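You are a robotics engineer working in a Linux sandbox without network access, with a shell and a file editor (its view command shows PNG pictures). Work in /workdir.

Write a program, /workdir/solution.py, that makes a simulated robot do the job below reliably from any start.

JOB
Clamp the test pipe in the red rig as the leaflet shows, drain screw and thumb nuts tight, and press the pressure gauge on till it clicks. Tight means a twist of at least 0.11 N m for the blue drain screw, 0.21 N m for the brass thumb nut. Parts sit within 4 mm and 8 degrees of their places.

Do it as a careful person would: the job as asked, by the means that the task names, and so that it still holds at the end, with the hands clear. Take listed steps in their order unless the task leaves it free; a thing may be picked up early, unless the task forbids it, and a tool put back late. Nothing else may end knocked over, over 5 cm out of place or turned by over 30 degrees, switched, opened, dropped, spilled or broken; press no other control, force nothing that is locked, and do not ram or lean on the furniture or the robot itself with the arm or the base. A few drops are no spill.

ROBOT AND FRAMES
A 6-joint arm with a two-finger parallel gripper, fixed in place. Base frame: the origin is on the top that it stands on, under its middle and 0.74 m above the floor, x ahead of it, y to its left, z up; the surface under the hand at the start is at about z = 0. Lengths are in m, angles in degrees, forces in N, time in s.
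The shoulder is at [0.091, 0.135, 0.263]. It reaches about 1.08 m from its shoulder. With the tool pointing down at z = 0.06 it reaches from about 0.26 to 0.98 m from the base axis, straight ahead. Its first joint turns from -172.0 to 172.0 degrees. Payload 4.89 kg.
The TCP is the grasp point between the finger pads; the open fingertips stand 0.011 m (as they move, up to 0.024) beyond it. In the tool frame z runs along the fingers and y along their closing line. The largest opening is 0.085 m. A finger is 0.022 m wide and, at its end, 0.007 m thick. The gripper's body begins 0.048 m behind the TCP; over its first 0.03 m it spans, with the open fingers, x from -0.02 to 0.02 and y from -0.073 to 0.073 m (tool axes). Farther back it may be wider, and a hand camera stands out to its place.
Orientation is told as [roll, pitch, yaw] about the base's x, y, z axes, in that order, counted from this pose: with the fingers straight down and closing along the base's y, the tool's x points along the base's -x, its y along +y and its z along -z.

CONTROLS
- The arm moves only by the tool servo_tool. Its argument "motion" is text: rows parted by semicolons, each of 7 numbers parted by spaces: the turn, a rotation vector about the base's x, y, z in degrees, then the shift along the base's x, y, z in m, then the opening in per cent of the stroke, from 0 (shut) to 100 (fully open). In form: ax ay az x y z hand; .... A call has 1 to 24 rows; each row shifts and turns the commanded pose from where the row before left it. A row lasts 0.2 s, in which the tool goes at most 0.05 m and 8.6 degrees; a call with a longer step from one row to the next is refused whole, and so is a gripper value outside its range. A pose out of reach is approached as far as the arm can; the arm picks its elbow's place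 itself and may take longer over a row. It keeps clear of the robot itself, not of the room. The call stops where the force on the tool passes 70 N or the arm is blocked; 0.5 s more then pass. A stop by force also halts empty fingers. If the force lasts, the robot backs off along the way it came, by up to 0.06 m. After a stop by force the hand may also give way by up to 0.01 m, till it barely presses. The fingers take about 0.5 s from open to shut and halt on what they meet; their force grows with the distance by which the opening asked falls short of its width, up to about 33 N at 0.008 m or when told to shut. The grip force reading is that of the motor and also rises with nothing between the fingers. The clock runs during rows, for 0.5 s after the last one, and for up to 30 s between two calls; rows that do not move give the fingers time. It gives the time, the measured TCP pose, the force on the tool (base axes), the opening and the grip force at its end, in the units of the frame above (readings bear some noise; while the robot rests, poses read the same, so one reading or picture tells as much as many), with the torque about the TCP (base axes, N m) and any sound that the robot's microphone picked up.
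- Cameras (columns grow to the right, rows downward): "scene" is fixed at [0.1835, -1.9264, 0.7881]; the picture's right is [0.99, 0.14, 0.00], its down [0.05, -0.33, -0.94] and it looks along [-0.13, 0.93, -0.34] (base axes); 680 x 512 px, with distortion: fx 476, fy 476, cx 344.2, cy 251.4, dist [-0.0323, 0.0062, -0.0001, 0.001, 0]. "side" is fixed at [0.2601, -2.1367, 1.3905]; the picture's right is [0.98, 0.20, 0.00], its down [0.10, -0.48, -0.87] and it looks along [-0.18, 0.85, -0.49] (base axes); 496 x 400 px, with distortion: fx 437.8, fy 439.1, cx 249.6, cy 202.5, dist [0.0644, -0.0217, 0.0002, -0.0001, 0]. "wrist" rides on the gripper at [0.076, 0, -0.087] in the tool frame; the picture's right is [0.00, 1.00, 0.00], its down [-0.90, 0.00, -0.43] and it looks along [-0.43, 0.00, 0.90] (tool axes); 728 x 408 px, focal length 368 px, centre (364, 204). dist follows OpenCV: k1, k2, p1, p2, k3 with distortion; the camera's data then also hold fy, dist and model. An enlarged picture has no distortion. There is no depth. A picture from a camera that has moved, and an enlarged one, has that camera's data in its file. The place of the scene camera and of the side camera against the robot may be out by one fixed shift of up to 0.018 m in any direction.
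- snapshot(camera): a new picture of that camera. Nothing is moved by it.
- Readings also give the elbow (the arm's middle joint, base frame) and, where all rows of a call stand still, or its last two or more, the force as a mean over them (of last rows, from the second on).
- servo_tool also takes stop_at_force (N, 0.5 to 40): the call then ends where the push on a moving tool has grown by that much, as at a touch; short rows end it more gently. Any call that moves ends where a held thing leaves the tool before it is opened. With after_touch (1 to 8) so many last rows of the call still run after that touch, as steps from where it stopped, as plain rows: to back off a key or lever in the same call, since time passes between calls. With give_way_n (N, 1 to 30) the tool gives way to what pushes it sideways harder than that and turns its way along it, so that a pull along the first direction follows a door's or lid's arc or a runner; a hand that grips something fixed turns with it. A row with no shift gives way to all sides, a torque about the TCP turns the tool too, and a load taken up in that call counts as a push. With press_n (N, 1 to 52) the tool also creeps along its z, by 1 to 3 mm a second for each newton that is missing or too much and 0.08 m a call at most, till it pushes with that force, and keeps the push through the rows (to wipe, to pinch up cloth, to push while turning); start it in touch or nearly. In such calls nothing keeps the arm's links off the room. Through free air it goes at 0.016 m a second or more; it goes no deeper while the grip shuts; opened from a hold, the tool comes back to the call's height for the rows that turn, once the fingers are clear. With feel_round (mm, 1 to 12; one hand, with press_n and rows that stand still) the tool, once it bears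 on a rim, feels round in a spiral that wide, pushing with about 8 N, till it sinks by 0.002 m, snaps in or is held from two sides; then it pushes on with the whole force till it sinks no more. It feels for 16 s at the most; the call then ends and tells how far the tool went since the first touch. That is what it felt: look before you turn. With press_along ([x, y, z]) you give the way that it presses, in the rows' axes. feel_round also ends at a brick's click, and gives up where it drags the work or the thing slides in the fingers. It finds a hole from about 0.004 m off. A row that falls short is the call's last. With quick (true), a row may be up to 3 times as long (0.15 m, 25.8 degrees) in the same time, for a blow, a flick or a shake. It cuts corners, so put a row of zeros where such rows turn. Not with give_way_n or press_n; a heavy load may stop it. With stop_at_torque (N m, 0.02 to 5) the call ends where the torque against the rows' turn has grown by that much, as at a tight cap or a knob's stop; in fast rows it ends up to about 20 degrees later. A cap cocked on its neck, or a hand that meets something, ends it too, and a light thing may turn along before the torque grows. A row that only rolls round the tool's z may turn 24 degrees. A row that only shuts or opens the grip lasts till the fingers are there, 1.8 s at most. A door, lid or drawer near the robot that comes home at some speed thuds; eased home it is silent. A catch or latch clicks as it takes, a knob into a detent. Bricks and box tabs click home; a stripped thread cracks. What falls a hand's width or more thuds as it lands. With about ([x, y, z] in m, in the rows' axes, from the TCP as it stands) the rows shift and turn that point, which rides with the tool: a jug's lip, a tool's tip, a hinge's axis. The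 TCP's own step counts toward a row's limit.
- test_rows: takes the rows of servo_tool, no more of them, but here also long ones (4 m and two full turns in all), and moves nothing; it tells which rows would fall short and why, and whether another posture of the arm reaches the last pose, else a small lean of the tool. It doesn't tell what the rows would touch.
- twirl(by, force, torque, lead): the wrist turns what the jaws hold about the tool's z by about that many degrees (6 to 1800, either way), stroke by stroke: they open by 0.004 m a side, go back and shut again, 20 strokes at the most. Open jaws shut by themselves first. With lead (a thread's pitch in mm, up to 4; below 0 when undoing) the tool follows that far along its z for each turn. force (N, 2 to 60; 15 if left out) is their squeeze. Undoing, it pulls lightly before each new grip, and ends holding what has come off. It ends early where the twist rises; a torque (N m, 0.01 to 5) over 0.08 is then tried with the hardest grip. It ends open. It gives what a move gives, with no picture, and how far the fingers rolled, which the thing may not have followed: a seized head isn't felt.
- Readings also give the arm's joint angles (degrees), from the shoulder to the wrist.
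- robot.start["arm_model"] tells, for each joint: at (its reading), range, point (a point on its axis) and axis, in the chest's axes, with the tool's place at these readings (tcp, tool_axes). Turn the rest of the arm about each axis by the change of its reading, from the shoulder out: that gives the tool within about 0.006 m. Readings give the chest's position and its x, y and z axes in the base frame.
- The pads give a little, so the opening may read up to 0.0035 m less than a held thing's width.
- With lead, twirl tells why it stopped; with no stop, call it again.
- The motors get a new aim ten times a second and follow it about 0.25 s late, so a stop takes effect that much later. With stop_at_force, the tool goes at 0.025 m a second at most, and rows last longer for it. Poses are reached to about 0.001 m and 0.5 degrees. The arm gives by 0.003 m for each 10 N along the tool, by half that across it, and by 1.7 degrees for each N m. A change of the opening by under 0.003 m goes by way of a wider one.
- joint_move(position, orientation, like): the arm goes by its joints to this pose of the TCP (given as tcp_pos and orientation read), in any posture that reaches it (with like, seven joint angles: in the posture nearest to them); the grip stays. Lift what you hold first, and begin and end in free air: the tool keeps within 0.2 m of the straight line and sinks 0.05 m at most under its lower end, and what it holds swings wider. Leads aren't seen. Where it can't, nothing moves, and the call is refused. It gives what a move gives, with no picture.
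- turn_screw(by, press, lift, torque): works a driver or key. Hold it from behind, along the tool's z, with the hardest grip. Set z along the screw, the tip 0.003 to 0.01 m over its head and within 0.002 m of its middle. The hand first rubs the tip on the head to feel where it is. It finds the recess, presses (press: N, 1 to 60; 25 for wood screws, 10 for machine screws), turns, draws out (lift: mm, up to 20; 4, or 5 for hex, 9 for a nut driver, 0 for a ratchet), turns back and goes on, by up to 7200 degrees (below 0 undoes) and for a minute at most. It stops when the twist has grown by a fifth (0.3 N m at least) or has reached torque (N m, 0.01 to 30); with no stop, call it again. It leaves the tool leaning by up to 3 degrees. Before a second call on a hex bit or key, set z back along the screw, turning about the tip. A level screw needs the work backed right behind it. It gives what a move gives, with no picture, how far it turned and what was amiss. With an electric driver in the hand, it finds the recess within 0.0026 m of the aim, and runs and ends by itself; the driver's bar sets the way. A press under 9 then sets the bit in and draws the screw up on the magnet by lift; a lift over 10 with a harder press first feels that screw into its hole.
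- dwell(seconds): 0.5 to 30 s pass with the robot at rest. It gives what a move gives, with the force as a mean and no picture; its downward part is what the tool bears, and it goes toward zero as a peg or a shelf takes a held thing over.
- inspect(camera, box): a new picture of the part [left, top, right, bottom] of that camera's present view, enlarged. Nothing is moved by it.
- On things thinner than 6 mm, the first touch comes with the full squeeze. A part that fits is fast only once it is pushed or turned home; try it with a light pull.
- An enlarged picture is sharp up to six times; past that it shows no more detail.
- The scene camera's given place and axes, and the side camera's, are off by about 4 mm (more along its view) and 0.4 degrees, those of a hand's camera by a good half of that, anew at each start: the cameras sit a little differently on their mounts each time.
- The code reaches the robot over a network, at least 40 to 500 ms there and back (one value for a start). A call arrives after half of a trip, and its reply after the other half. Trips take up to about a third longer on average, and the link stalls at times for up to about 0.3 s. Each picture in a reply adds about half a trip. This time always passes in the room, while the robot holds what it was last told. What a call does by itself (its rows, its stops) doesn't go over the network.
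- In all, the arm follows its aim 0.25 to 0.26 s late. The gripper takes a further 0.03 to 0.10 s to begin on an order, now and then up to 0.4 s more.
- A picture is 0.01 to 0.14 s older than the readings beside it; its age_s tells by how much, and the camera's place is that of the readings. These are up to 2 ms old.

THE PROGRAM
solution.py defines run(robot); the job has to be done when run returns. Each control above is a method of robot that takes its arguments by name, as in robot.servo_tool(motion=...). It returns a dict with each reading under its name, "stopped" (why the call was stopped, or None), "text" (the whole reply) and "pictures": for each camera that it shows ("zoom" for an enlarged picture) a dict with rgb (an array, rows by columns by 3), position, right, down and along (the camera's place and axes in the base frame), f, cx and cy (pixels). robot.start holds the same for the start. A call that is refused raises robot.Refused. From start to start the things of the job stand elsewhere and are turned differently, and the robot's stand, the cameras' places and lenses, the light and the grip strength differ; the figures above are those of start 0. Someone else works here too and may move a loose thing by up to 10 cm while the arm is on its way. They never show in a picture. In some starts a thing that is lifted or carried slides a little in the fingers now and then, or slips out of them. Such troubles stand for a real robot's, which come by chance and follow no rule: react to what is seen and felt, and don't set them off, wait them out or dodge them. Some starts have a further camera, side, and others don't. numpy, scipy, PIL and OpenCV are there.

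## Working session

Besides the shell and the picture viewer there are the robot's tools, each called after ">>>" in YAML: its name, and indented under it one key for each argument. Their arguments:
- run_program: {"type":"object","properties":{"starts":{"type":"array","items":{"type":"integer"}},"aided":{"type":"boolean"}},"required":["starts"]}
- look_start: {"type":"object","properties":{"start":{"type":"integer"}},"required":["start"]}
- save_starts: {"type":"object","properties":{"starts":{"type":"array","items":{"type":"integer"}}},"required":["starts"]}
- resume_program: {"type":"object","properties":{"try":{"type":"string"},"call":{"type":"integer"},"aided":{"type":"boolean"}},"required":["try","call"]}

Start 0 reads:
t: 0.0
tcp_pos: [0.4415, 0.0501, 0.4033]
orientation: [0.0, 0.0, 0.0]
force: [-0.3, -0.7, 0.3]
wrist_torque: [-0.04, 0.03, -0.01]
grip_width: 0.0854
gripper_force: 0.1
joint angles: [-12.9, -17.9, 0.0, 111.2, 93.3, 90.0, -12.9]
elbow: [-0.0668, 0.0364, 0.6688]
chest position: [-0.0002, 0.0001, 0.2631]
chest axes: [[1.0, 0.0002, 0.0], [-0.0002, 1.0, 0.0], [0.0, 0.0, 1.0]]
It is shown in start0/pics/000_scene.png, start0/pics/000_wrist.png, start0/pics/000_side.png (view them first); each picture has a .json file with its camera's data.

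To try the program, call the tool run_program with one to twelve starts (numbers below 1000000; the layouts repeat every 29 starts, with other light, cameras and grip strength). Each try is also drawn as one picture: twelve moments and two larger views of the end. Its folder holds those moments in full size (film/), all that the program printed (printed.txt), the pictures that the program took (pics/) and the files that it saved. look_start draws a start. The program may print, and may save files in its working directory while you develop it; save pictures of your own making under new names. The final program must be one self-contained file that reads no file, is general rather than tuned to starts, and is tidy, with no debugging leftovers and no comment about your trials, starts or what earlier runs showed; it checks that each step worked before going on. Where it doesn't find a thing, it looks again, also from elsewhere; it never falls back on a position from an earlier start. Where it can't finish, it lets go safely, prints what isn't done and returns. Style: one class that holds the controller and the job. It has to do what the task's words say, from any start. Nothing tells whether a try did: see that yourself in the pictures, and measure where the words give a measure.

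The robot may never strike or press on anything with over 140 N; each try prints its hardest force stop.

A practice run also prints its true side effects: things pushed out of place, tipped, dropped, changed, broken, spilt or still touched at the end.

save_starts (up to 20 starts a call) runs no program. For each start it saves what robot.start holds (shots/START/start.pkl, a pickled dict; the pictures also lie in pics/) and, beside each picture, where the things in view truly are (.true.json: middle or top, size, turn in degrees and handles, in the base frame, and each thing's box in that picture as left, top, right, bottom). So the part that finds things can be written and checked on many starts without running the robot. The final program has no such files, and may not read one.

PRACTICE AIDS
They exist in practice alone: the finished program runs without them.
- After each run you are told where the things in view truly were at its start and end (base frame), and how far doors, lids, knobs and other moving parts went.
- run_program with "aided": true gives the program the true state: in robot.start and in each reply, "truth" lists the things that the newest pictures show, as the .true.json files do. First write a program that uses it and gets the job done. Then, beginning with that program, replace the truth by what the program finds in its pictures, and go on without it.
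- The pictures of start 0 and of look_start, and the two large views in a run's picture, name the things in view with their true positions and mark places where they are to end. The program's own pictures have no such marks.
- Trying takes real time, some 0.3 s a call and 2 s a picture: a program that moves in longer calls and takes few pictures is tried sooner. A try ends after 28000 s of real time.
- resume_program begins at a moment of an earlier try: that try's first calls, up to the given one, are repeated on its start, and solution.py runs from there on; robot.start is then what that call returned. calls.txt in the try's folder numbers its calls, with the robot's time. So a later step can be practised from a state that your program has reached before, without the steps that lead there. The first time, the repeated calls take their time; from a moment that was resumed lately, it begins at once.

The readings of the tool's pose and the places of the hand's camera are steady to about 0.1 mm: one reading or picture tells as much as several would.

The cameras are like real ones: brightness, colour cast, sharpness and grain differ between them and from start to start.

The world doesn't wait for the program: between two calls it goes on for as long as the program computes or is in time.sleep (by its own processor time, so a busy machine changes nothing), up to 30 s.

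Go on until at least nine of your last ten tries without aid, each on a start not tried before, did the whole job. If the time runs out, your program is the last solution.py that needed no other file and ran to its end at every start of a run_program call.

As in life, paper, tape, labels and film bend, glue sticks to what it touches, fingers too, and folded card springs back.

```bash
cd /workdir; ls -laR . | head -50; cat start0/pics/*.json; nproc; python3 -V
```

```text
.:
total 16
drwxr-xr-x  4 agent agent 4096 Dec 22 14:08 .
drwxr-xr-x 22 root  root  4096 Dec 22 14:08 ..
drwxr-xr-x  2 agent agent 4096 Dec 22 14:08 pics
drwxr-xr-x  3 agent agent 4096 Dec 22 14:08 start0

./pics:
total 8
drwxr-xr-x 2 agent agent 4096 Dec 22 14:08 .
drwxr-xr-x 4 agent agent 4096 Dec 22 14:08 ..

./start0:
total 12
drwxr-xr-x 3 agent agent 4096 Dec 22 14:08 .
drwxr-xr-x 4 agent agent 4096 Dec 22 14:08 ..
drwxr-xr-x 2 agent agent 4096 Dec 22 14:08 pics

./start0/pics:
total 1288
drwxr-xr-x 2 agent agent   4096 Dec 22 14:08 .
drwxr-xr-x 3 agent agent   4096 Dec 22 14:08 ..
-rw-r--r-- 1 agent agent    276 Jan  1  1970 000_scene.json
-rw-r--r-- 1 agent agent 552442 Jan  1  1970 000_scene.png
-rw-r--r-- 1 agent agent    277 Jan  1  1970 000_side.json
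-rw-r--r-- 1 agent agent 333275 Jan  1  1970 000_side.png
-rw-r--r-- 1 agent agent    196 Jan  1  1970 000_wrist.json
-rw-r--r-- 1 agent agent 409580 Jan  1  1970 000_wrist.png
{"position": [0.1835, -1.9264, 0.7881], "right": [0.9901, 0.1403, 0.0], "down": [0.0473, -0.3334, -0.9416], "along": [-0.1321, 0.9323, -0.3368], "f": 476.0, "cx": 344.2, "cy": 251.4, "fy": 476.0, "dist": [-0.0323, 0.0062, -0.0001, 0.001, 0], "model": "radial", "age_s": 0.068}{"position": [0.2601, -2.1367, 1.3905], "right": [0.9793, 0.2024, 0.0], "down": [0.0999, -0.4833, -0.8697], "along": [-0.1761, 0.8517, -0.4935], "f": 437.8, "cx": 249.6, "cy": 202.5, "fy": 439.1, "dist": [0.0644, -0.0217, 0.0002, -0.0001, 0], "model": "radial", "age_s": 0.039}{"position": [0.3656, 0.051, 0.4896], "right": [-0.0003, 1.0, -0.0008], "down": [0.9027, 0.0007, 0.4301], "along": [0.4301, -0.0005, -0.9027], "f": 367.9, "cx": 364.0, "cy": 204.0, "age_s": 0.034}2
Python 3.13.15
```

View /workdir/start0/pics/000_scene.png

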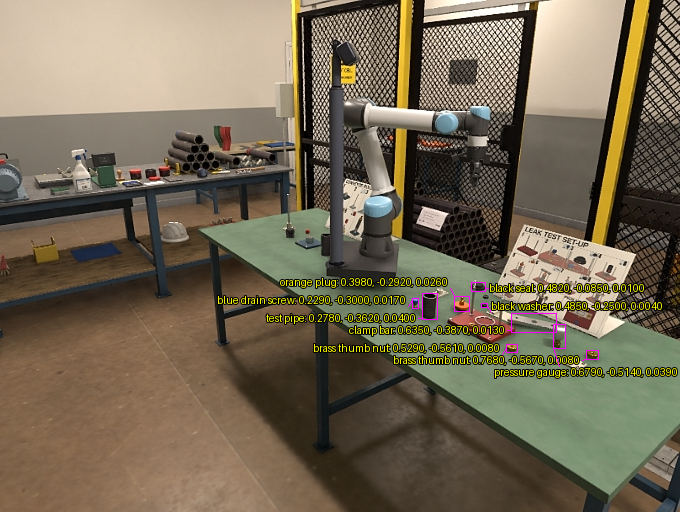

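View /workdir/start0/pics/000_wrist.png

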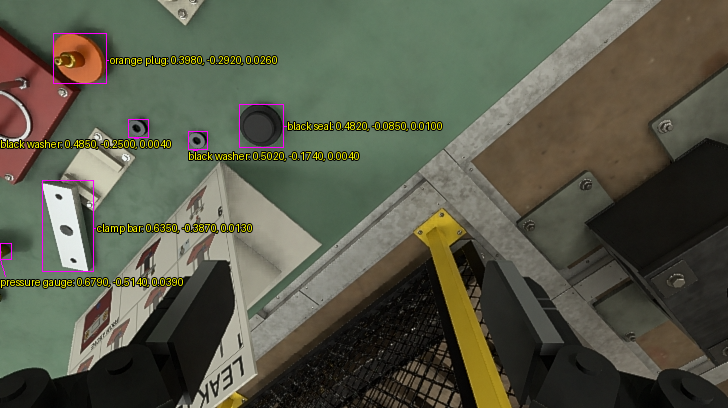

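View /workdir/start0/pics/000_side.png

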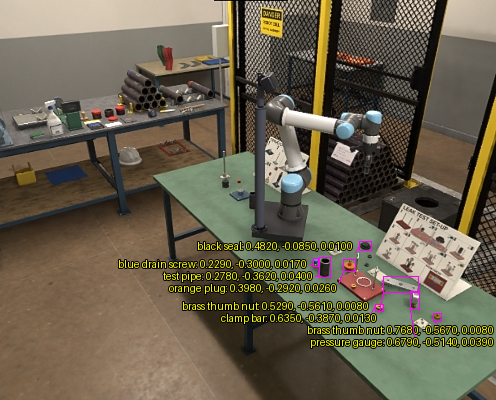

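>>> save_starts:
  starts: [0,1,2,3,4,5,6,7,8,9,10,11,12,13,14,15,16,17,18,19]

```text
shots/0: start.pkl, pics/000_scene.true.json, pics/000_wrist.true.json, pics/000_side.true.json
shots/1: start.pkl, pics/000_scene.true.json, pics/000_wrist.true.json, pics/000_side.true.json
shots/2: start.pkl, pics/000_scene.true.json, pics/000_wrist.true.json, pics/000_side.true.json
shots/3: start.pkl, pics/000_scene.true.json, pics/000_wrist.true.json, pics/000_side.true.json
shots/4: start.pkl, pics/000_scene.true.json, pics/000_wrist.true.json, pics/000_side.true.json
shots/5: start.pkl, pics/000_scene.true.json, pics/000_wrist.true.json, pics/000_side.true.json
shots/6: start.pkl, pics/000_scene.true.json, pics/000_wrist.true.json, pics/000_side.true.json
shots/7: start.pkl, pics/000_scene.true.json, pics/000_wrist.true.json, pics/000_side.true.json
shots/8: start.pkl, pics/000_scene.true.json, pics/000_wrist.true.json, pics/000_side.true.json
shots/9: start.pkl, pics/000_scene.true.json, pics/000_wrist.true.json, pics/000_side.true.json
shots/10: start.pkl, pics/000_scene.true.json, pics/000_wrist.true.json, pics/000_side.true.json
shots/11: start.pkl, pics/000_scene.true.json, pics/000_wrist.true.json, pics/000_side.true.json
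shots/12: start.pkl, pics/000_scene.true.json, pics/000_wrist.true.json, pics/000_side.true.json
shots/13: start.pkl, pics/000_scene.true.json, pics/000_wrist.true.json, pics/000_side.true.json
shots/14: start.pkl, pics/000_scene.true.json, pics/000_wrist.true.json, pics/000_side.true.json
shots/15: start.pkl, pics/000_scene.true.json, pics/000_wrist.true.json, pics/000_side.true.json
shots/16: start.pkl, pics/000_scene.true.json, pics/000_wrist.true.json, pics/000_side.true.json
shots/17: start.pkl, pics/000_scene.true.json, pics/000_wrist.true.json, pics/000_side.true.json
shots/18: start.pkl, pics/000_scene.true.json, pics/000_wrist.true.json, pics/000_side.true.json
shots/19: start.pkl, pics/000_scene.true.json, pics/000_wrist.true.json, pics/000_side.true.json
```

```bash
cd /workdir; ls -R shots | head -40; cat shots/0/pics/*true.json; python3 -c "
import pickle
d=pickle.load(open('shots/0/start.pkl','rb'))
for k,v in d.items():
    if k!='pictures': print(k, repr(v))
"
```

```text
shots:
0
1
10
11
12
13
14
15
16
17
18
19
2
3
4
5
6
7
8
9

shots/0:
pics
start.pkl

shots/0/pics:
000_scene.json
000_scene.png
000_scene.true.json
000_side.json
000_side.png
000_side.true.json
000_wrist.json
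000_wrist.png
000_wrist.true.json

shots/1:
pics
start.pkl
{"time_s": 0.0, "things": [{"name": "black seal", "centre": [0.482, -0.085, 0.01], "size": [0.056, 0.056, 0.02], "yaw": 178.0, "tilt": 0, "foot_top_z": [0.0, 0.02], "box": [471, 282, 485, 291]}, {"name": "test pipe", "centre": [0.278, -0.362, 0.04], "size": [0.048, 0.048, 0.08], "yaw": 131.0, "tilt": 0, "foot_top_z": [0.0, 0.08], "box": [422, 293, 437, 319]}, {"name": "orange plug", "centre": [0.398, -0.292, 0.026], "size": [0.056, 0.056, 0.052], "yaw": -21.0, "tilt": 0, "foot_top_z": [0.0, 0.052], "box": [454, 296, 469, 311]}, {"name": "clamp bar", "centre": [0.635, -0.387, 0.013], "size": [0.15, 0.04, 0.012], "yaw": 168.0, "tilt": 5, "foot_top_z": [0.0, 0.025], "box": [511, 313, 556, 332]}, {"name": "black washer", "centre": [0.485, -0.25, 0.004], "size": [0.022, 0.022, 0.008], "yaw": -61.0, "tilt": 0, "foot_top_z": [0.0, 0.008], "box": [481, 303, 487, 307]}, {"name": "black washer", "centre": [0.502, -0.174, 0.004], "size": [0.022, 0.022, 0.008], "yaw": -147.0, "tilt": 0, "foot_top_z": [0.0, 0.008]}, {"name": "blue drain screw", "centre": [0.229, -0.3, 0.017], "size": [0.025, 0.025, 0.033], "yaw": -132.0, "tilt": 0, "foot_top_z": [0.0, 0.033], "box": [412, 298, 418, 308]}, {"name": "brass thumb nut", "centre": [0.768, -0.567, 0.008], "size": [0.03, 0.03, 0.016], "yaw": -175.0, "tilt": 0, "foot_top_z": [0.0, 0.016], "box": [586, 350, 598, 359]}, {"name": "brass thumb nut", "centre": [0.529, -0.561, 0.008], "size": [0.03, 0.03, 0.016], "yaw": -74.0, "tilt": 0, "foot_top_z": [0.0, 0.016], "box": [506, 344, 517, 352]}, {"name": "pressure gauge", "centre": [0.679, -0.514, 0.039], "size": [0.05, 0.024, 0.077], "yaw": 79.0, "tilt": 0, "foot_top_z": [0.0, 0.077], "box": [553, 324, 565, 348]}]}{"time_s": 0.0, "things":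 [{"name": "black seal", "centre": [0.482, -0.085, 0.01], "size": [0.056, 0.056, 0.02], "yaw": 178.0, "tilt": 0, "foot_top_z": [0.0, 0.02], "box": [359, 241, 371, 250]}, {"name": "test pipe", "centre": [0.278, -0.362, 0.04], "size": [0.048, 0.048, 0.08], "yaw": 131.0, "tilt": 0, "foot_top_z": [0.0, 0.08], "box": [319, 257, 330, 277]}, {"name": "orange plug", "centre": [0.398, -0.292, 0.026], "size": [0.056, 0.056, 0.052], "yaw": -21.0, "tilt": 0, "foot_top_z": [0.0, 0.052], "box": [343, 259, 355, 271]}, {"name": "clamp bar", "centre": [0.635, -0.387, 0.013], "size": [0.15, 0.04, 0.012], "yaw": 168.0, "tilt": 5, "foot_top_z": [0.0, 0.025], "box": [383, 276, 418, 292]}, {"name": "black washer", "centre": [0.485, -0.25, 0.004], "size": [0.022, 0.022, 0.008], "yaw": -61.0, "tilt": 0, "foot_top_z": [0.0, 0.008]}, {"name": "black washer", "centre": [0.502, -0.174, 0.004], "size": [0.022, 0.022, 0.008], "yaw": -147.0, "tilt": 0, "foot_top_z": [0.0, 0.008]}, {"name": "blue drain screw", "centre": [0.229, -0.3, 0.017], "size": [0.025, 0.025, 0.033], "yaw": -132.0, "tilt": 0, "foot_top_z": [0.0, 0.033], "box": [313, 258, 318, 266]}, {"name": "brass thumb nut", "centre": [0.768, -0.567, 0.008], "size": [0.03, 0.03, 0.016], "yaw": -175.0, "tilt": 0, "foot_top_z": [0.0, 0.016], "box": [433, 313, 441, 320]}, {"name": "brass thumb nut", "centre": [0.529, -0.561, 0.008], "size": [0.03, 0.03, 0.016], "yaw": -74.0, "tilt": 0, "foot_top_z": [0.0, 0.016], "box": [375, 304, 383, 311]}, {"name": "pressure gauge", "centre": [0.679, -0.514, 0.039], "size": [0.05, 0.024, 0.077], "yaw": 79.0, "tilt": 0, "foot_top_z": [0.0, 0.077], "box": [410, 291, 419, 309]}]}{"time_s": 0.0, "things": [{"name": "black seal", "centre": [0.482, -0.085, 0.01], "size": [0.056, 0.056, 0.02], "yaw": 178.0, "tilt": 0,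 "foot_top_z": [0.0, 0.02], "box": [239, 104, 283, 147]}, {"name": "test pipe", "centre": [0.278, -0.362, 0.04], "size": [0.048, 0.048, 0.08], "yaw": 131.0, "tilt": 0, "foot_top_z": [0.0, 0.08]}, {"name": "orange plug", "centre": [0.398, -0.292, 0.026], "size": [0.056, 0.056, 0.052], "yaw": -21.0, "tilt": 0, "foot_top_z": [0.0, 0.052], "box": [53, 33, 106, 83]}, {"name": "clamp bar", "centre": [0.635, -0.387, 0.013], "size": [0.15, 0.04, 0.012], "yaw": 168.0, "tilt": 5, "foot_top_z": [0.0, 0.025], "box": [42, 180, 93, 271]}, {"name": "black washer", "centre": [0.485, -0.25, 0.004], "size": [0.022, 0.022, 0.008], "yaw": -61.0, "tilt": 0, "foot_top_z": [0.0, 0.008], "box": [128, 119, 148, 137]}, {"name": "black washer", "centre": [0.502, -0.174, 0.004], "size": [0.022, 0.022, 0.008], "yaw": -147.0, "tilt": 0, "foot_top_z": [0.0, 0.008], "box": [188, 131, 207, 149]}, {"name": "blue drain screw", "centre": [0.229, -0.3, 0.017], "size": [0.025, 0.025, 0.033], "yaw": -132.0, "tilt": 0, "foot_top_z": [0.0, 0.033]}, {"name": "brass thumb nut", "centre": [0.768, -0.567, 0.008], "size": [0.03, 0.03, 0.016], "yaw": -175.0, "tilt": 0, "foot_top_z": [0.0, 0.016]}, {"name": "brass thumb nut", "centre": [0.529, -0.561, 0.008], "size": [0.03, 0.03, 0.016], "yaw": -74.0, "tilt": 0, "foot_top_z": [0.0, 0.016]}, {"name": "pressure gauge", "centre": [0.679, -0.514, 0.039], "size": [0.05, 0.024, 0.077], "yaw": 79.0, "tilt": 0, "foot_top_z": [0.0, 0.077], "box": [0, 243, 11, 259]}]}stopped None
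text 't: 0.0\ntcp_pos: [0.4415, 0.0501, 0.4033]\norientation: [0.0, 0.0, 0.0]\nforce: [-0.3, -0.7, 0.3]\nwrist_torque: [-0.04, 0.03, -0.01]\ngrip_width: 0.0854\ngripper_force: 0.1\njoint angles: [-12.9, -17.9, 0.0, 111.2, 93.3, 90.0, -12.9]\nelbow: [-0.0668, 0.0364, 0.6688]\nchest position: [-0.0002, 0.0001, 0.2631]\nchest axes: [[1.0, 0.0002, 0.0], [-0.0002, 1.0, 0.0], [0.0, 0.0, 1.0]]'
t 0.0
tcp_pos [0.4415, 0.0501, 0.4033]
orientation [0.0, 0.0, 0.0]
force [-0.3, -0.7, 0.3]
wrist_torque [-0.04, 0.03, -0.01]
grip_width 0.0854
gripper_force 0.1
joint angles [-12.9, -17.9, 0.0, 111.2, 93.3, 90.0, -12.9]
elbow [-0.0668, 0.0364, 0.6688]
chest position [-0.0002, 0.0001, 0.2631]
chest axes [[1.0, 0.0002, 0.0], [-0.0002, 1.0, 0.0], [0.0, 0.0, 1.0]]
arm_model {'at': [-12.92, -17.92, 0.0, 111.18, 93.25, 90.0, -12.9], 'range': [[-170.0, 170.0], [-95.0, 112.0], [0.0, 0.0], [2.0, 164.0], [-66.0, 273.0], [-170.0, 170.0], [-175.0, 175.0]], 'point': [[0.06, 0.0, 0.0], [0.0909, 0.1345, 0.0], [0.0909, 0.1345, 0.0], [-0.0659, 0.0361, 0.4044], [0.3156, -0.0515, 0.3821], [0.344, 0.0723, 0.3821], [0.4414, 0.05, 0.2821]], 'axis': [[0.0, 0.0, 1.0], [0.2236, 0.9747, 0.0], [0.0, 0.0, 0.0], [0.2236, 0.9747, 0.0], [-0.2236, -0.9747, 0.0], [-0.9747, 0.2236, 0.0002], [-0.0001, 0.0001, -1.0]], 'slides': [False, False, False, False, False, False, False], 'tcp': [0.4414, 0.05, 0.1401], 'tool_axes': [[-1.0, 0.0003, 0.0001], [0.0003, 1.0, 0.0001], [-0.0001, 0.0001, -1.0]]}
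```

>>> save_starts:
  starts: [20,21,22,23,24,25,26,27,28]

```text
shots/20: start.pkl, pics/000_scene.true.json, pics/000_wrist.true.json, pics/000_side.true.json
shots/21: start.pkl, pics/000_scene.true.json, pics/000_wrist.true.json, pics/000_side.true.json
shots/22: start.pkl, pics/000_scene.true.json, pics/000_wrist.true.json, pics/000_side.true.json
shots/23: start.pkl, pics/000_scene.true.json, pics/000_wrist.true.json, pics/000_side.true.json
shots/24: start.pkl, pics/000_scene.true.json, pics/000_wrist.true.json, pics/000_side.true.json
shots/25: start.pkl, pics/000_scene.true.json, pics/000_wrist.true.json, pics/000_side.true.json
shots/26: start.pkl, pics/000_scene.true.json, pics/000_wrist.true.json, pics/000_side.true.json
shots/27: start.pkl, pics/000_scene.true.json, pics/000_wrist.true.json, pics/000_side.true.json
shots/28: start.pkl, pics/000_scene.true.json, pics/000_wrist.true.json, pics/000_side.true.json
```

```bash
cd /workdir; cat > /tmp/ls.py <<'E'
import pickle,json,glob
import numpy as np
from PIL import Image
for s in range(29):
    try: d=pickle.load(open(f'shots/{s}/start.pkl','rb'))
    except: continue
    t=json.load(open(f'shots/{s}/pics/000_scene.true.json'))
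    print(s,d['tcp_pos'],d['orientation'],d['joint angles'],list(d['pictures']),np.round(d['pictures']['scene']['position'],2))
    print('   ',' | '.join(f"{x['name'].split()[-1]} {x['centre']} {x['yaw']:.0f} t{x['tilt']}" for x in t['things']))
    print('   ',{x['name'].split()[-1]:x['size'] for x in t['things']})
E
python3 /tmp/ls.py
```

```text
0 [0.4415, 0.0501, 0.4033] [0.0, 0.0, 0.0] [-12.9, -17.9, 0.0, 111.2, 93.3, 90.0, -12.9] ['scene', 'wrist', 'side'] [ 0.18 -1.93  0.79]
    seal [0.482, -0.085, 0.01] 178 t0 | pipe [0.278, -0.362, 0.04] 131 t0 | plug [0.398, -0.292, 0.026] -21 t0 | bar [0.635, -0.387, 0.013] 168 t5 | washer [0.485, -0.25, 0.004] -61 t0 | washer [0.502, -0.174, 0.004] -147 t0 | screw [0.229, -0.3, 0.017] -132 t0 | nut [0.768, -0.567, 0.008] -175 t0 | nut [0.529, -0.561, 0.008] -74 t0 | gauge [0.679, -0.514, 0.039] 79 t0
    {'seal': [0.056, 0.056, 0.02], 'pipe': [0.048, 0.048, 0.08], 'plug': [0.056, 0.056, 0.052], 'bar': [0.15, 0.04, 0.012], 'washer': [0.022, 0.022, 0.008], 'screw': [0.025, 0.025, 0.033], 'nut': [0.03, 0.03, 0.016], 'gauge': [0.05, 0.024, 0.077]}
1 [0.3542, -0.3292, 0.3645] [0.0, 0.0, 0.0] [-65.9, -8.6, 0.0, 109.9, 101.3, 90.0, -65.9] ['scene', 'wrist', 'side'] [ 0.43 -2.11  1.18]
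    seal [0.505, -0.531, 0.01] 86 t0 | pipe [0.203, -0.365, 0.04] 78 t0 | plug [0.114, -0.306, 0.026] 93 t0 | bar [0.551, -0.414, 0.012] 152 t5 | washer [0.627, -0.576, 0.004] -73 t0 | washer [0.443, -0.264, 0.004] -41 t0 | screw [0.296, -0.371, 0.017] 80 t0 | nut [0.268, -0.575, 0.008] -20 t0 | nut [0.286, -0.728, 0.008] -127 t0 | gauge [0.411, -0.371, 0.043] -120 t0 | leaflet [0.595, -0.218, 0.133] -44 t0
    {'seal': [0.056, 0.056, 0.02], 'pipe': [0.048, 0.048, 0.08], 'plug': [0.056, 0.056, 0.052], 'bar': [0.15, 0.04, 0.012], 'washer': [0.022, 0.022, 0.008], 'screw': [0.025, 0.025, 0.033], 'nut': [0.03, 0.03, 0.016], 'gauge': [0.05, 0.024, 0.077], 'leaflet': [0.42, 0.193, 0.265]}
2 [0.5779, -0.0266, 0.4129] [0.0, 0.0, 0.0] [-18.0, 1.4, 0.0, 93.5, 94.9, 90.0, -18.0] ['scene', 'wrist', 'side'] [-0.16 -1.39  0.93]
    seal [0.196, -0.476, 0.01] 8 t0 | pipe [0.24, -0.285, 0.04] -25 t0 | plug [0.354, -0.19, 0.026] 101 t0 | bar [0.482, -0.386, 0.015] -53 t17 | washer [0.42, -0.584, 0.004] 112 t0 | washer [0.257, -0.384, 0.004] -147 t0 | screw [0.311, -0.307, 0.017] 20 t0 | nut [0.564, -0.428, 0.008] 117 t0 | nut [0.383, -0.278, 0.008] -24 t0 | gauge [0.294, -0.538, 0.039] -156 t0 | leaflet [0.602, -0.198, 0.133] -50 t0
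    {'seal': [0.056, 0.056, 0.02], 'pipe': [0.048, 0.048, 0.08], 'plug': [0.056, 0.056, 0.052], 'bar': [0.15, 0.04, 0.012], 'washer': [0.022, 0.022, 0.008], 'screw': [0.025, 0.025, 0.033], 'nut': [0.03, 0.03, 0.016], 'gauge': [0.05, 0.024, 0.077], 'leaflet': [0.42, 0.193, 0.265]}
3 [0.4684, 0.1272, 0.3749] [0.0, 0.0, 0.0] [-0.9, -10.9, 0.0, 110.2, 99.3, 90.0, -0.9] ['scene', 'wrist', 'side'] [ 1.28 -0.79  0.72]
    seal [0.432, -0.194, 0.01] -109 t0 | pipe [0.337, -0.229, 0.04] -156 t0 | plug [0.297, -0.398, 0.026] -106 t0 | bar [0.431, -0.451, 0.006] 174 t0 | washer [0.741, -0.209, 0.004] -132 t0 | washer [0.799, -0.33, 0.004] -102 t0 | screw [0.215, -0.269, 0.017] 125 t0 | nut [0.629, -0.232, 0.008] -2 t0 | nut [0.855, -0.214, 0.008] 29 t0 | gauge [0.728, -0.367, 0.039] -171 t0 | leaflet [0.501, -0.014, 0.133] 3 t0
    {'seal': [0.056, 0.056, 0.02], 'pipe': [0.048, 0.048, 0.08], 'plug': [0.056, 0.056, 0.052], 'bar': [0.15, 0.04, 0.012], 'washer': [0.022, 0.022, 0.008], 'screw': [0.025, 0.025, 0.033], 'nut': [0.03, 0.03, 0.016], 'gauge': [0.05, 0.024, 0.077], 'leaflet': [0.42, 0.193, 0.265]}
4 [0.4421, -0.2617, 0.3215] [0.0, 0.0, 0.0] [-51.2, -3.9, 0.0, 112.2, 108.3, 90.0, -51.2] ['scene', 'wrist', 'side'] [ 0.23 -1.58  1.53]
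    seal [0.36, -0.279, 0.01] 19 t0 | pipe [0.57, -0.08, 0.04] 41 t0 | plug [0.436, -0.188, 0.026] 136 t0 | bar [0.778, -0.361, 0.011] 44 t4 | washer [0.698, -0.311, 0.004] 19 t0 | screw [0.411, -0.083, 0.023] 114 t0 | nut [0.713, -0.475, 0.008] -176 t0 | nut [0.806, -0.583, 0.008] 101 t0 | gauge [0.444, -0.511, 0.039] 59 t0
    {'seal': [0.056, 0.056, 0.02], 'pipe': [0.048, 0.048, 0.08], 'plug': [0.056, 0.056, 0.052], 'bar': [0.15, 0.04, 0.012], 'washer': [0.022, 0.022, 0.008], 'screw': [0.025, 0.025, 0.033], 'nut': [0.03, 0.03, 0.016], 'gauge': [0.05, 0.024, 0.077]}
5 [0.3359, -0.28, 0.3496] [-0.1, 0.0, 0.1] [-65.4, -15.6, 0.0, 117.5, 101.9, 90.0, -65.4] ['scene', 'wrist', 'side'] [ 0.01 -1.43  1.53]
    seal [0.392, -0.396, 0.01] 49 t0 | pipe [0.291, -0.439, 0.04] 174 t0 | plug [0.185, -0.579, 0.026] -112 t0 | bar [0.457, -0.712, 0.006] 27 t0 | washer [0.516, -0.594, 0.004] -62 t0 | washer [0.471, -0.385, 0.004] -89 t0 | screw [0.302, -0.352, 0.017] 93 t0 | nut [0.567, -0.775, 0.008] 177 t0 | nut [0.636, -0.554, 0.008] 54 t0 | gauge [0.711, -0.8, 0.039] 27 t0 | leaflet [0.608, -0.332, 0.133] -44 t0
    {'seal': [0.056, 0.056, 0.02], 'pipe': [0.048, 0.048, 0.08], 'plug': [0.056, 0.056, 0.052], 'bar': [0.15, 0.04, 0.012], 'washer': [0.022, 0.022, 0.008], 'screw': [0.025, 0.025, 0.033], 'nut': [0.03, 0.03, 0.016], 'gauge': [0.05, 0.024, 0.077], 'leaflet': [0.42, 0.193, 0.265]}
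6 [0.4943, -0.012, 0.4126] [0.0, 0.0, 0.1] [-19.5, -10.6, 0.0, 104.4, 93.9, 90.0, -19.6] ['scene', 'wrist', 'side'] [ 0.44 -1.93  0.75]
    seal [0.471, -0.647, 0.01] 4 t0 | pipe [0.407, -0.282, 0.04] -106 t0 | plug [0.21, -0.4, 0.026] 125 t0 | bar [0.526, -0.431, 0.014] 33 t14 | washer [0.581, -0.497, 0.004] -92 t0 | washer [0.286, -0.648, 0.004] 128 t0 | screw [0.315, -0.165, 0.017] 154 t0 | nut [0.543, -0.553, 0.008] 109 t0 | nut [0.623, -0.539, 0.008] 90 t0 | gauge [0.596, -0.835, 0.039] -45 t0 | leaflet [0.633, -0.258, 0.133] -46 t0
    {'seal': [0.056, 0.056, 0.02], 'pipe': [0.048, 0.048, 0.08], 'plug': [0.056, 0.056, 0.052], 'bar': [0.15, 0.04, 0.012], 'washer': [0.022, 0.022, 0.008], 'screw': [0.025, 0.025, 0.033], 'nut': [0.03, 0.03, 0.016], 'gauge': [0.05, 0.024, 0.077], 'leaflet': [0.42, 0.193, 0.265]}
7 [0.1622, -0.5934, 0.4025] [0.0, 0.0, 0.0] [-93.1, 13.1, 0.0, 81.6, 94.8, 90.0, -93.1] ['scene', 'wrist', 'side'] [ 0.65 -1.11  0.86]
    seal [0.2, -0.47, 0.01] -4 t0 | pipe [0.296, -0.598, 0.04] 5 t0 | plug [0.375, -0.309, 0.026] -44 t0 | bar [0.343, -0.106, 0.006] -171 t0 | washer [0.612, -0.506, 0.004] -44 t0 | washer [0.368, -0.667, 0.004] -159 t0 | screw [0.296, -0.287, 0.017] -98 t0 | nut [0.621, -0.589, 0.008] -12 t0 | nut [0.498, -0.624, 0.008] -103 t0 | gauge [0.46, -0.575, 0.039] -164 t0
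    {'seal': [0.056, 0.056, 0.02], 'pipe': [0.048, 0.048, 0.08], 'plug': [0.056, 0.056, 0.052], 'bar': [0.15, 0.04, 0.012], 'washer': [0.022, 0.022, 0.008], 'screw': [0.025, 0.025, 0.033], 'nut': [0.03, 0.03, 0.016], 'gauge': [0.05, 0.024, 0.077]}
8 [0.3919, 0.4816, 0.3876] [0.0, 0.0, 0.1] [42.2, 11.0, 0.0, 86.5, 97.4, 90.0, 42.1] ['scene', 'wrist', 'side'] [1.23 0.61 0.94]
    seal [0.34, 0.011, 0.01] -50 t0 | pipe [0.166, 0.283, 0.04] -110 t0 | plug [0.571, 0.317, 0.026] 65 t0 | bar [0.5, 0.509, 0.006] -175 t0 | washer [0.4, 0.58, 0.004] 106 t0 | washer [0.255, 0.412, 0.004] -33 t0 | screw [0.225, 0.241, 0.017] 12 t0 | nut [0.676, 0.409, 0.008] -55 t0 | nut [0.356, 0.531, 0.008] 24 t0 | gauge [0.739, 0.588, 0.039] -14 t0 | leaflet [0.185, 0.551, 0.133] 45 t0
    {'seal': [0.056, 0.056, 0.02], 'pipe': [0.048, 0.048, 0.08], 'plug': [0.056, 0.056, 0.052], 'bar': [0.15, 0.04, 0.012], 'washer': [0.022, 0.022, 0.008], 'screw': [0.025, 0.025, 0.033], 'nut': [0.03, 0.03, 0.016], 'gauge': [0.05, 0.024, 0.077], 'leaflet': [0.42, 0.193, 0.265]}
9 [0.5327, -0.1087, 0.3207] [0.0, 0.0, 0.0] [-29.0, -0.7, 0.0, 109.3, 108.6, 90.0, -29.0] ['scene', 'wrist', 'side'] [-0.25 -1.15  1.58]
    seal [0.405, -0.154, 0.01] -23 t0 | pipe [0.303, -0.27, 0.04] 140 t0 | plug [0.439, -0.302, 0.026] 141 t0 | bar [0.65, -0.438, 0.006] 142 t0 | washer [0.498, -0.346, 0.004] -66 t0 | washer [0.662, -0.359, 0.004] 159 t0 | screw [0.392, 0.062, 0.017] -5 t0 | nut [0.79, -0.251, 0.008] 9 t0 | nut [0.864, -0.377, 0.008] 31 t0 | gauge [0.612, -0.496, 0.039] -15 t0 | leaflet [0.726, 0.034, 0.133] -52 t0
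    {'seal': [0.056, 0.056, 0.02], 'pipe': [0.048, 0.048, 0.08], 'plug': [0.056, 0.056, 0.052], 'bar': [0.15, 0.04, 0.012], 'washer': [0.022, 0.022, 0.008], 'screw': [0.025, 0.025, 0.033], 'nut': [0.03, 0.03, 0.016], 'gauge': [0.05, 0.024, 0.077], 'leaflet': [0.42, 0.193, 0.265]}
10 [0.1704, -0.4147, 0.3515] [0.0, 0.0, 0.0] [-93.3, -10.1, 0.0, 113.0, 103.0, 90.0, -93.3] ['scene', 'wrist', 'side'] [ 1.1  -1.36  0.7 ]
    seal [0.394, -0.237, 0.01] -68 t0 | pipe [0.342, -0.056, 0.04] 41 t0 | plug [0.382, -0.127, 0.026] 140 t0 | bar [0.473, -0.378, 0.006] 111 t0 | washer [0.857, -0.507, 0.004] 111 t0 | washer [0.495, -0.105, 0.004] 57 t0 | screw [0.561, -0.008, 0.017] -97 t0 | nut [0.821, -0.251, 0.008] 71 t0 | nut [0.865, -0.376, 0.008] -60 t0 | gauge [0.738, -0.382, 0.039] -135 t0
    {'seal': [0.056, 0.056, 0.02], 'pipe': [0.048, 0.048, 0.08], 'plug': [0.056, 0.056, 0.052], 'bar': [0.15, 0.04, 0.012], 'washer': [0.022, 0.022, 0.008], 'screw': [0.025, 0.025, 0.033], 'nut': [0.03, 0.03, 0.016], 'gauge': [0.05, 0.024, 0.077]}
11 [0.3376, -0.3451, 0.3304] [-0.1, 0.0, 0.1] [-68.8, -7.2, 0.0, 113.9, 106.7, 90.1, -68.8] ['scene', 'wrist', 'side'] [ 0.63 -1.5   0.98]
    seal [0.245, -0.279, 0.01] -17 t0 | pipe [0.062, -0.309, 0.04] 37 t0 | plug [0.39, -0.255, 0.026] 156 t0 | bar [0.562, -0.383, 0.013] -30 t5 | washer [0.408, -0.578, 0.004] 43 t0 | washer [0.58, -0.573, 0.004] -137 t0 | screw [0.312, -0.219, 0.017] 95 t0 | nut [0.27, -0.48, 0.008] 44 t0 | nut [0.314, -0.655, 0.008] -35 t0 | gauge [0.496, -0.61, 0.039] -30 t0 | leaflet [0.677, -0.233, 0.133] -46 t0
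    {'seal': [0.056, 0.056, 0.02], 'pipe': [0.048, 0.048, 0.08], 'plug': [0.056, 0.056, 0.052], 'bar': [0.15, 0.04, 0.012], 'washer': [0.022, 0.022, 0.008], 'screw': [0.025, 0.025, 0.033], 'nut': [0.03, 0.03, 0.016], 'gauge': [0.05, 0.024, 0.077], 'leaflet': [0.42, 0.193, 0.265]}
12 [0.4988, -0.2116, 0.3502] [0.0, 0.0, 0.0] [-41.7, -1.6, 0.0, 105.7, 104.1, 90.0, -41.7] ['scene', 'wrist', 'side'] [ 0.74 -1.99  0.66]
    seal [0.125, -0.424, 0.01] -155 t0 | pipe [0.091, -0.288, 0.04] 153 t0 | plug [0.241, -0.271, 0.026] -8 t0 | bar [0.41, -0.361, 0.017] 173 t8 | washer [0.364, -0.687, 0.004] 160 t0 | washer [0.589, -0.497, 0.004] -27 t0 | screw [0.291, -0.214, 0.017] 158 t0 | nut [0.244, -0.376, 0.008] 50 t0 | nut [0.519, -0.527, 0.008] 105 t0 | gauge [0.443, -0.612, 0.039] 120 t0 | leaflet [0.506, -0.208, 0.133] -46 t0
    {'seal': [0.056, 0.056, 0.02], 'pipe': [0.048, 0.048, 0.08], 'plug': [0.056, 0.056, 0.052], 'bar': [0.15, 0.04, 0.012], 'washer': [0.022, 0.022, 0.008], 'screw': [0.025, 0.025, 0.033], 'nut': [0.03, 0.03, 0.016], 'gauge': [0.05, 0.024, 0.077], 'leaflet': [0.42, 0.193, 0.265]}
13 [0.5184, -0.1983, 0.3362] [0.0, 0.0, 0.0] [-38.9, 0.6, 0.0, 105.6, 106.3, 90.0, -39.0] ['scene', 'wrist', 'side'] [-0.15 -1.17  1.56]
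    seal [0.443, -0.086, 0.01] -110 t0 | pipe [0.313, -0.155, 0.04] 162 t0 | plug [0.566, -0.021, 0.026] -49 t0 | bar [0.736, -0.334, 0.006] 51 t0 | washer [0.911, -0.368, 0.004] 64 t0 | washer [0.648, -0.406, 0.004] -56 t0 | screw [0.528, 0.04, 0.017] 11 t0 | nut [0.716, -0.263, 0.008] -142 t0 | nut [0.674, -0.082, 0.008] 96 t0 | gauge [0.624, -0.335, 0.039] 145 t0 | leaflet [0.789, -0.002, 0.133] -46 t0
    {'seal': [0.056, 0.056, 0.02], 'pipe': [0.048, 0.048, 0.08], 'plug': [0.056, 0.056, 0.052], 'bar': [0.15, 0.04, 0.012], 'washer': [0.022, 0.022, 0.008], 'screw': [0.025, 0.025, 0.033], 'nut': [0.03, 0.03, 0.016], 'gauge': [0.05, 0.024, 0.077], 'leaflet': [0.42, 0.193, 0.265]}
14 [0.4625, -0.4469, 0.3483] [0.0, 0.0, 0.1] [-60.9, 14.1, 0.0, 88.4, 102.5, 90.0, -60.9] ['scene', 'wrist', 'side'] [ 0.24 -2.05  1.36]
    seal [0.349, -0.596, 0.01] -65 t0 | pipe [0.309, -0.236, 0.04] 4 t0 | plug [0.198, -0.279, 0.026] 104 t0 | bar [0.487, -0.372, 0.016] -61 t2 | washer [0.49, -0.438, 0.004] -141 t0 | washer [0.556, -0.53, 0.004] 135 t0 | screw [0.329, -0.091, 0.017] -52 t0 | nut [0.637, -0.485, 0.008] 163 t0 | nut [0.589, -0.346, 0.008] 180 t0 | gauge [0.499, -0.257, 0.039] -63 t0
    {'seal': [0.056, 0.056, 0.02], 'pipe': [0.048, 0.048, 0.08], 'plug': [0.056, 0.056, 0.052], 'bar': [0.15, 0.04, 0.012], 'washer': [0.022, 0.022, 0.008], 'screw': [0.025, 0.025, 0.033], 'nut': [0.03, 0.03, 0.016], 'gauge': [0.05, 0.024, 0.077]}
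15 [0.4965, -0.2756, 0.4126] [0.0, 0.0, 0.0] [-47.3, 1.1, 0.0, 93.8, 94.9, 90.0, -47.4] ['scene', 'wrist', 'side'] [ 0.14 -1.11  1.5 ]
    seal [0.233, -0.299, 0.01] -27 t0 | pipe [0.256, -0.092, 0.04] -13 t0 | plug [0.393, -0.254, 0.026] -118 t0 | bar [0.53, -0.193, 0.012] 123 t5 | washer [0.621, -0.643, 0.004] 114 t0 | washer [0.696, -0.371, 0.004] -46 t0 | screw [0.318, -0.218, 0.017] -67 t0 | nut [0.735, -0.466, 0.008] -19 t0 | nut [0.402, -0.558, 0.008] 155 t0 | gauge [0.582, -0.51, 0.039] 20 t0 | leaflet [0.761, -0.188, 0.133] -47 t0
    {'seal': [0.056, 0.056, 0.02], 'pipe': [0.048, 0.048, 0.08], 'plug': [0.056, 0.056, 0.052], 'bar': [0.15, 0.04, 0.012], 'washer': [0.022, 0.022, 0.008], 'screw': [0.025, 0.025, 0.033], 'nut': [0.03, 0.03, 0.016], 'gauge': [0.05, 0.024, 0.077], 'leaflet': [0.42, 0.193, 0.265]}
16 [0.4482, 0.0875, 0.4088] [0.0, 0.0, 0.0] [-7.0, -16.0, 0.0, 109.0, 93.0, 90.0, -7.0] ['scene', 'wrist', 'side'] [ 1.52 -0.62  0.54]
    seal [0.477, 0.056, 0.01] 90 t0 | pipe [0.531, -0.12, 0.04] -25 t0 | plug [0.528, -0.341, 0.026] 144 t0 | bar [0.898, 0.005, 0.006] 165 t0 | washer [0.919, -0.137, 0.004] 45 t0 | washer [0.827, -0.09, 0.004] 123 t0 | screw [0.404, -0.193, 0.017] -69 t0 | nut [1.028, -0.179, 0.008] -92 t0 | nut [1.072, -0.081, 0.008] -16 t0 | gauge [0.858, -0.193, 0.039] 143 t0
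    {'seal': [0.056, 0.056, 0.02], 'pipe': [0.048, 0.048, 0.08], 'plug': [0.056, 0.056, 0.052], 'bar': [0.15, 0.04, 0.012], 'washer': [0.022, 0.022, 0.008], 'screw': [0.025, 0.025, 0.033], 'nut': [0.03, 0.03, 0.016], 'gauge': [0.05, 0.024, 0.077]}
17 [0.2976, -0.4994, 0.3775] [0.0, 0.0, 0.0] [-78.6, 6.8, 0.0, 92.9, 99.6, 90.0, -78.6] ['scene', 'wrist', 'side'] [0.62 0.35 0.59]
    seal [0.497, -0.565, 0.01] -17 t0 | pipe [0.342, -0.706, 0.04] -157 t0 | plug [0.222, -0.645, 0.026] -157 t0 | bar [0.155, -0.375, 0.012] 106 t5 | washer [0.435, -0.205, 0.004] -159 t0 | washer [0.302, -0.617, 0.004] -63 t0 | screw [0.259, -0.822, 0.017] -155 t0 | nut [0.185, -0.12, 0.008] 31 t0 | nut [0.459, -0.39, 0.008] 133 t0 | gauge [0.275, -0.278, 0.039] -85 t0 | leaflet [-0.002, -0.505, 0.133] 92 t0
    {'seal': [0.056, 0.056, 0.02], 'pipe': [0.048, 0.048, 0.08], 'plug': [0.056, 0.056, 0.052], 'bar': [0.15, 0.04, 0.012], 'washer': [0.022, 0.022, 0.008], 'screw': [0.025, 0.025, 0.033], 'nut': [0.03, 0.03, 0.016], 'gauge': [0.05, 0.024, 0.077], 'leaflet': [0.42, 0.193, 0.265]}
18 [0.3591, -0.2516, 0.387] [0.0, 0.0, 0.0] [-60.1, -16.8, 0.0, 112.8, 96.0, 90.0, -60.1] ['scene', 'wrist', 'side'] [ 0.37 -1.82  0.64]
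    seal [0.27, -0.344, 0.01] 138 t0 | pipe [0.359, -0.076, 0.04] 132 t0 | plug [0.346, -0.284, 0.026] -146 t0 | bar [0.513, -0.364, 0.018] -45 t0 | washer [0.535, -0.314, 0.004] -20 t0 | washer [0.651, -0.576, 0.004] -157 t0 | screw [0.161, -0.383, 0.017] 12 t0 | nut [0.27, -0.472, 0.008] -21 t0 | nut [0.566, -0.607, 0.008] 105 t0 | gauge [0.663, -0.48, 0.039] 33 t0 | leaflet [0.64, -0.225, 0.133] -46 t0
    {'seal': [0.056, 0.056, 0.02], 'pipe': [0.048, 0.048, 0.08], 'plug': [0.056, 0.056, 0.052], 'bar': [0.15, 0.04, 0.012], 'washer': [0.022, 0.022, 0.008], 'screw': [0.025, 0.025, 0.033], 'nut': [0.03, 0.03, 0.016], 'gauge': [0.05, 0.024, 0.077], 'leaflet': [0.42, 0.193, 0.265]}
19 [0.4793, -0.3028, 0.3986] [0.0, 0.0, 0.0] [-50.9, 1.4, 0.0, 95.5, 96.9, 90.0, -50.9] ['scene', 'wrist', 'side'] [ 0.16 -1.23  1.34]
    seal [0.567, 0.047, 0.01] -124 t0 | pipe [0.485, -0.211, 0.04] 155 t0 | plug [0.663, -0.113, 0.026] -44 t0 | bar [0.7, -0.515, 0.006] -128 t0 | washer [0.73, -0.566, 0.004] 144 t0 | washer [0.575, -0.188, 0.004] 104 t0 | screw [0.732, -0.136, 0.017] 111 t0 | nut [0.664, -0.645, 0.008] -62 t0 | nut [0.568, -0.458, 0.008] -170 t0 | gauge [0.793, -0.534, 0.039] -14 t0
    {'seal': [0.056, 0.056, 0.02], 'pipe': [0.048, 0.048, 0.08], 'plug': [0.056, 0.056, 0.052], 'bar': [0.15, 0.04, 0.012], 'washer': [0.022, 0.022, 0.008], 'screw': [0.025, 0.025, 0.033], 'nut': [0.03, 0.03, 0.016], 'gauge': [0.05, 0.024, 0.077]}
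20 [0.3446, 0.3955, 0.4076] [0.0, 0.0, 0.0] [38.3, -2.9, 0.0, 98.5, 95.6, 90.0, 38.3] ['scene', 'wrist', 'side'] [ 1.61 -0.02  1.47]
    seal [0.353, 0.013, 0.01] 163 t0 | pipe [0.262, 0.085, 0.04] 171 t0 | plug [0.217, 0.257, 0.026] 28 t0 | bar [0.507, 0.497, 0.006] 137 t0 | washer [0.308, 0.307, 0.004] -106 t0 | washer [0.523, 0.148, 0.004] -39 t0 | screw [0.601, 0.139, 0.017] 150 t0 | nut [0.577, 0.503, 0.008] -132 t0 | nut [0.619, 0.308, 0.008] 130 t0 | gauge [0.473, 0.423, 0.039] -2 t0 | leaflet [0.22, 0.515, 0.133] 45 t0
    {'seal': [0.056, 0.056, 0.02], 'pipe': [0.048, 0.048, 0.08], 'plug': [0.056, 0.056, 0.052], 'bar': [0.15, 0.04, 0.012], 'washer': [0.022, 0.022, 0.008], 'screw': [0.025, 0.025, 0.033], 'nut': [0.03, 0.03, 0.016], 'gauge': [0.05, 0.024, 0.077], 'leaflet': [0.42, 0.193, 0.265]}
21 [-0.0134, -0.5604, 0.3245] [0.0, 0.0, 0.0] [-111.2, 10.0, 0.0, 97.0, 107.1, 90.0, -111.2] ['scene', 'wrist', 'side'] [ 0.14 -1.19  1.56]
    seal [0.223, -0.544, 0.01] -65 t0 | pipe [0.144, -0.248, 0.04] -53 t0 | plug [0.325, -0.296, 0.026] -144 t0 | bar [0.652, -0.614, 0.013] -51 t7 | screw [0.28, -0.381, 0.017] -145 t0 | nut [0.47, -0.629, 0.008] 99 t0 | nut [0.552, -0.541, 0.008] 106 t0 | gauge [0.649, -0.503, 0.039] 150 t0
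    {'seal': [0.056, 0.056, 0.02], 'pipe': [0.048, 0.048, 0.08], 'plug': [0.056, 0.056, 0.052], 'bar': [0.15, 0.04, 0.012], 'screw': [0.025, 0.025, 0.033], 'nut': [0.03, 0.03, 0.016], 'gauge': [0.05, 0.024, 0.077]}
22 [0.5342, 0.1263, 0.3562] [0.0, 0.0, -0.1] [-0.9, -1.3, 0.0, 104.5, 103.2, 90.0, -0.8] ['scene', 'wrist', 'side'] [ 0.85 -1.32  1.43]
    seal [0.263, -0.453, 0.01] -44 t0 | pipe [0.382, -0.367, 0.04] -116 t0 | plug [0.397, -0.169, 0.026] 117 t0 | bar [0.714, -0.432, 0.006] 49 t0 | washer [0.844, -0.214, 0.004] -25 t0 | washer [0.596, -0.124, 0.004] 105 t0 | screw [0.416, -0.501, 0.017] -172 t0 | nut [0.597, -0.473, 0.008] 126 t0 | nut [0.898, -0.193, 0.008] -179 t0 | gauge [0.744, -0.293, 0.039] 134 t0 | leaflet [0.52, 0.009, 0.133] 0 t0
    {'seal': [0.056, 0.056, 0.02], 'pipe': [0.048, 0.048, 0.08], 'plug': [0.056, 0.056, 0.052], 'bar': [0.15, 0.04, 0.012], 'washer': [0.022, 0.022, 0.008], 'screw': [0.025, 0.025, 0.033], 'nut': [0.03, 0.03, 0.016], 'gauge': [0.05, 0.024, 0.077], 'leaflet': [0.42, 0.193, 0.265]}
23 [0.3264, -0.3078, 0.3815] [-0.1, 0.0, 0.1] [-68.3, -14.2, 0.0, 111.8, 97.6, 90.1, -68.4] ['scene', 'wrist', 'side'] [-0.22 -1.33  1.49]
    seal [0.504, -0.231, 0.01] -155 t0 | pipe [0.348, -0.365, 0.04] -5 t0 | plug [0.46, -0.576, 0.026] -114 t0 | bar [0.401, -0.261, 0.006] -40 t0 | washer [0.597, -0.25, 0.004] 177 t0 | washer [0.585, -0.363, 0.004] -154 t0 | screw [0.365, -0.104, 0.017] -109 t0 | nut [0.66, -0.576, 0.008] 176 t0 | nut [0.712, -0.467, 0.008] -65 t0 | gauge [0.653, -0.686, 0.039] 75 t0
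    {'seal': [0.056, 0.056, 0.02], 'pipe': [0.048, 0.048, 0.08], 'plug': [0.056, 0.056, 0.052], 'bar': [0.15, 0.04, 0.012], 'washer': [0.022, 0.022, 0.008], 'screw': [0.025, 0.025, 0.033], 'nut': [0.03, 0.03, 0.016], 'gauge': [0.05, 0.024, 0.077]}
24 [0.2055, -0.4472, 0.3981] [0.0, 0.0, 0.0] [-88.5, -5.2, 0.0, 101.9, 96.7, 90.0, -88.5] ['scene', 'wrist', 'side'] [ 0.63 -1.41  1.06]
    seal [0.311, -0.169, 0.01] 81 t0 | pipe [0.197, -0.295, 0.04] 4 t0 | plug [0.354, -0.297, 0.026] -16 t0 | bar [0.491, -0.562, 0.006] 26 t0 | washer [0.249, -0.575, 0.004] 88 t0 | washer [0.33, -0.585, 0.004] 121 t0 | screw [0.201, -0.545, 0.017] 2 t0 | nut [0.588, -0.402, 0.008] 55 t0 | nut [0.55, -0.468, 0.008] 43 t0 | gauge [0.346, -0.713, 0.039] -40 t0
    {'seal': [0.056, 0.056, 0.02], 'pipe': [0.048, 0.048, 0.08], 'plug': [0.056, 0.056, 0.052], 'bar': [0.15, 0.04, 0.012], 'washer': [0.022, 0.022, 0.008], 'screw': [0.025, 0.025, 0.033], 'nut': [0.03, 0.03, 0.016], 'gauge': [0.05, 0.024, 0.077]}
25 [0.619, -0.1161, 0.306] [0.0, 0.0, 0.0] [-25.3, 11.6, 0.0, 97.9, 109.6, 90.0, -25.3] ['scene', 'wrist', 'side'] [ 1.   -0.85  1.54]
    seal [0.621, -0.182, 0.01] 177 t0 | pipe [0.328, -0.098, 0.04] 155 t0 | plug [0.421, 0.044, 0.026] -125 t0 | bar [0.764, 0.045, 0.006] -49 t0 | washer [0.514, -0.253, 0.004] 86 t0 | screw [0.329, -0.28, 0.017] -173 t0 | nut [0.81, -0.136, 0.008] -26 t0 | nut [0.587, -0.268, 0.008] 35 t0 | gauge [1.009, 0.037, 0.039] 120 t0 | leaflet [0.627, 0.255, 0.133] 0 t0
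    {'seal': [0.056, 0.056, 0.02], 'pipe': [0.048, 0.048, 0.08], 'plug': [0.056, 0.056, 0.052], 'bar': [0.15, 0.04, 0.012], 'washer': [0.022, 0.022, 0.008], 'screw': [0.025, 0.025, 0.033], 'nut': [0.03, 0.03, 0.016], 'gauge': [0.05, 0.024, 0.077], 'leaflet': [0.42, 0.193, 0.265]}
26 [0.0946, -0.513, 0.3355] [0.0, 0.0, 0.0] [-101.3, 2.7, 0.0, 103.6, 106.3, 90.0, -101.3] ['scene', 'wrist', 'side'] [ 0.37 -2.    0.94]
    seal [0.184, -0.447, 0.01] 171 t0 | pipe [0.104, -0.528, 0.04] 100 t0 | plug [0.389, -0.361, 0.026] -144 t0 | bar [0.498, -0.841, 0.006] -7 t0 | washer [0.449, -0.704, 0.004] -138 t0 | washer [0.431, -0.764, 0.004] -89 t0 | screw [0.433, -0.508, 0.017] 142 t0 | nut [0.665, -0.844, 0.008] 73 t0 | nut [0.325, -0.431, 0.008] -27 t0 | gauge [0.544, -0.595, 0.039] -167 t0
    {'seal': [0.056, 0.056, 0.02], 'pipe': [0.048, 0.048, 0.08], 'plug': [0.056, 0.056, 0.052], 'bar': [0.15, 0.04, 0.012], 'washer': [0.022, 0.022, 0.008], 'screw': [0.025, 0.025, 0.033], 'nut': [0.03, 0.03, 0.016], 'gauge': [0.05, 0.024, 0.077]}
27 [0.5095, 0.077, 0.3114] [0.0, 0.0, 0.0] [-7.4, -4.4, 0.0, 114.2, 109.8, 90.0, -7.4] ['scene', 'wrist', 'side'] [ 0.81 -1.59  1.19]
    seal [0.535, -0.136, 0.01] -133 t0 | pipe [0.421, -0.25, 0.04] 135 t0 | plug [0.412, -0.397, 0.026] 91 t0 | bar [0.471, -0.605, 0.006] 13 t0 | washer [0.813, -0.472, 0.004] 144 t0 | screw [0.552, -0.259, 0.017] -9 t0 | nut [0.821, -0.722, 0.008] -98 t0 | nut [0.735, -0.401, 0.008] -129 t0 | gauge [0.708, -0.494, 0.039] -136 t0
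    {'seal': [0.056, 0.056, 0.02], 'pipe': [0.048, 0.048, 0.08], 'plug': [0.056, 0.056, 0.052], 'bar': [0.15, 0.04, 0.012], 'washer': [0.022, 0.022, 0.008], 'screw': [0.025, 0.025, 0.033], 'nut': [0.03, 0.03, 0.016], 'gauge': [0.05, 0.024, 0.077]}
28 [0.4476, -0.2613, 0.4076] [0.0, 0.0, 0.0] [-50.7, -5.7, 0.0, 101.0, 95.3, 90.0, -50.7] ['scene', 'wrist', 'side'] [-0.32 -1.51  1.38]
    seal [0.277, -0.453, 0.01] -117 t0 | pipe [0.193, -0.5, 0.04] 60 t0 | plug [0.295, -0.189, 0.026] -4 t0 | bar [0.561, -0.539, 0.006] -91 t0 | washer [0.453, -0.782, 0.004] -174 t0 | washer [0.413, -0.723, 0.004] -169 t0 | screw [0.151, -0.448, 0.017] -167 t0 | nut [0.536, -0.762, 0.008] 46 t0 | nut [0.368, -0.423, 0.008] 52 t0 | gauge [0.683, -0.603, 0.039] 167 t0 | leaflet [0.621, -0.326, 0.133] -45 t0
    {'seal': [0.056, 0.056, 0.02], 'pipe': [0.048, 0.048, 0.08], 'plug': [0.056, 0.056, 0.052], 'bar': [0.15, 0.04, 0.012], 'washer': [0.022, 0.022, 0.008], 'screw': [0.025, 0.025, 0.033], 'nut': [0.03, 0.03, 0.016], 'gauge': [0.05, 0.024, 0.077], 'leaflet': [0.42, 0.193, 0.265]}
```

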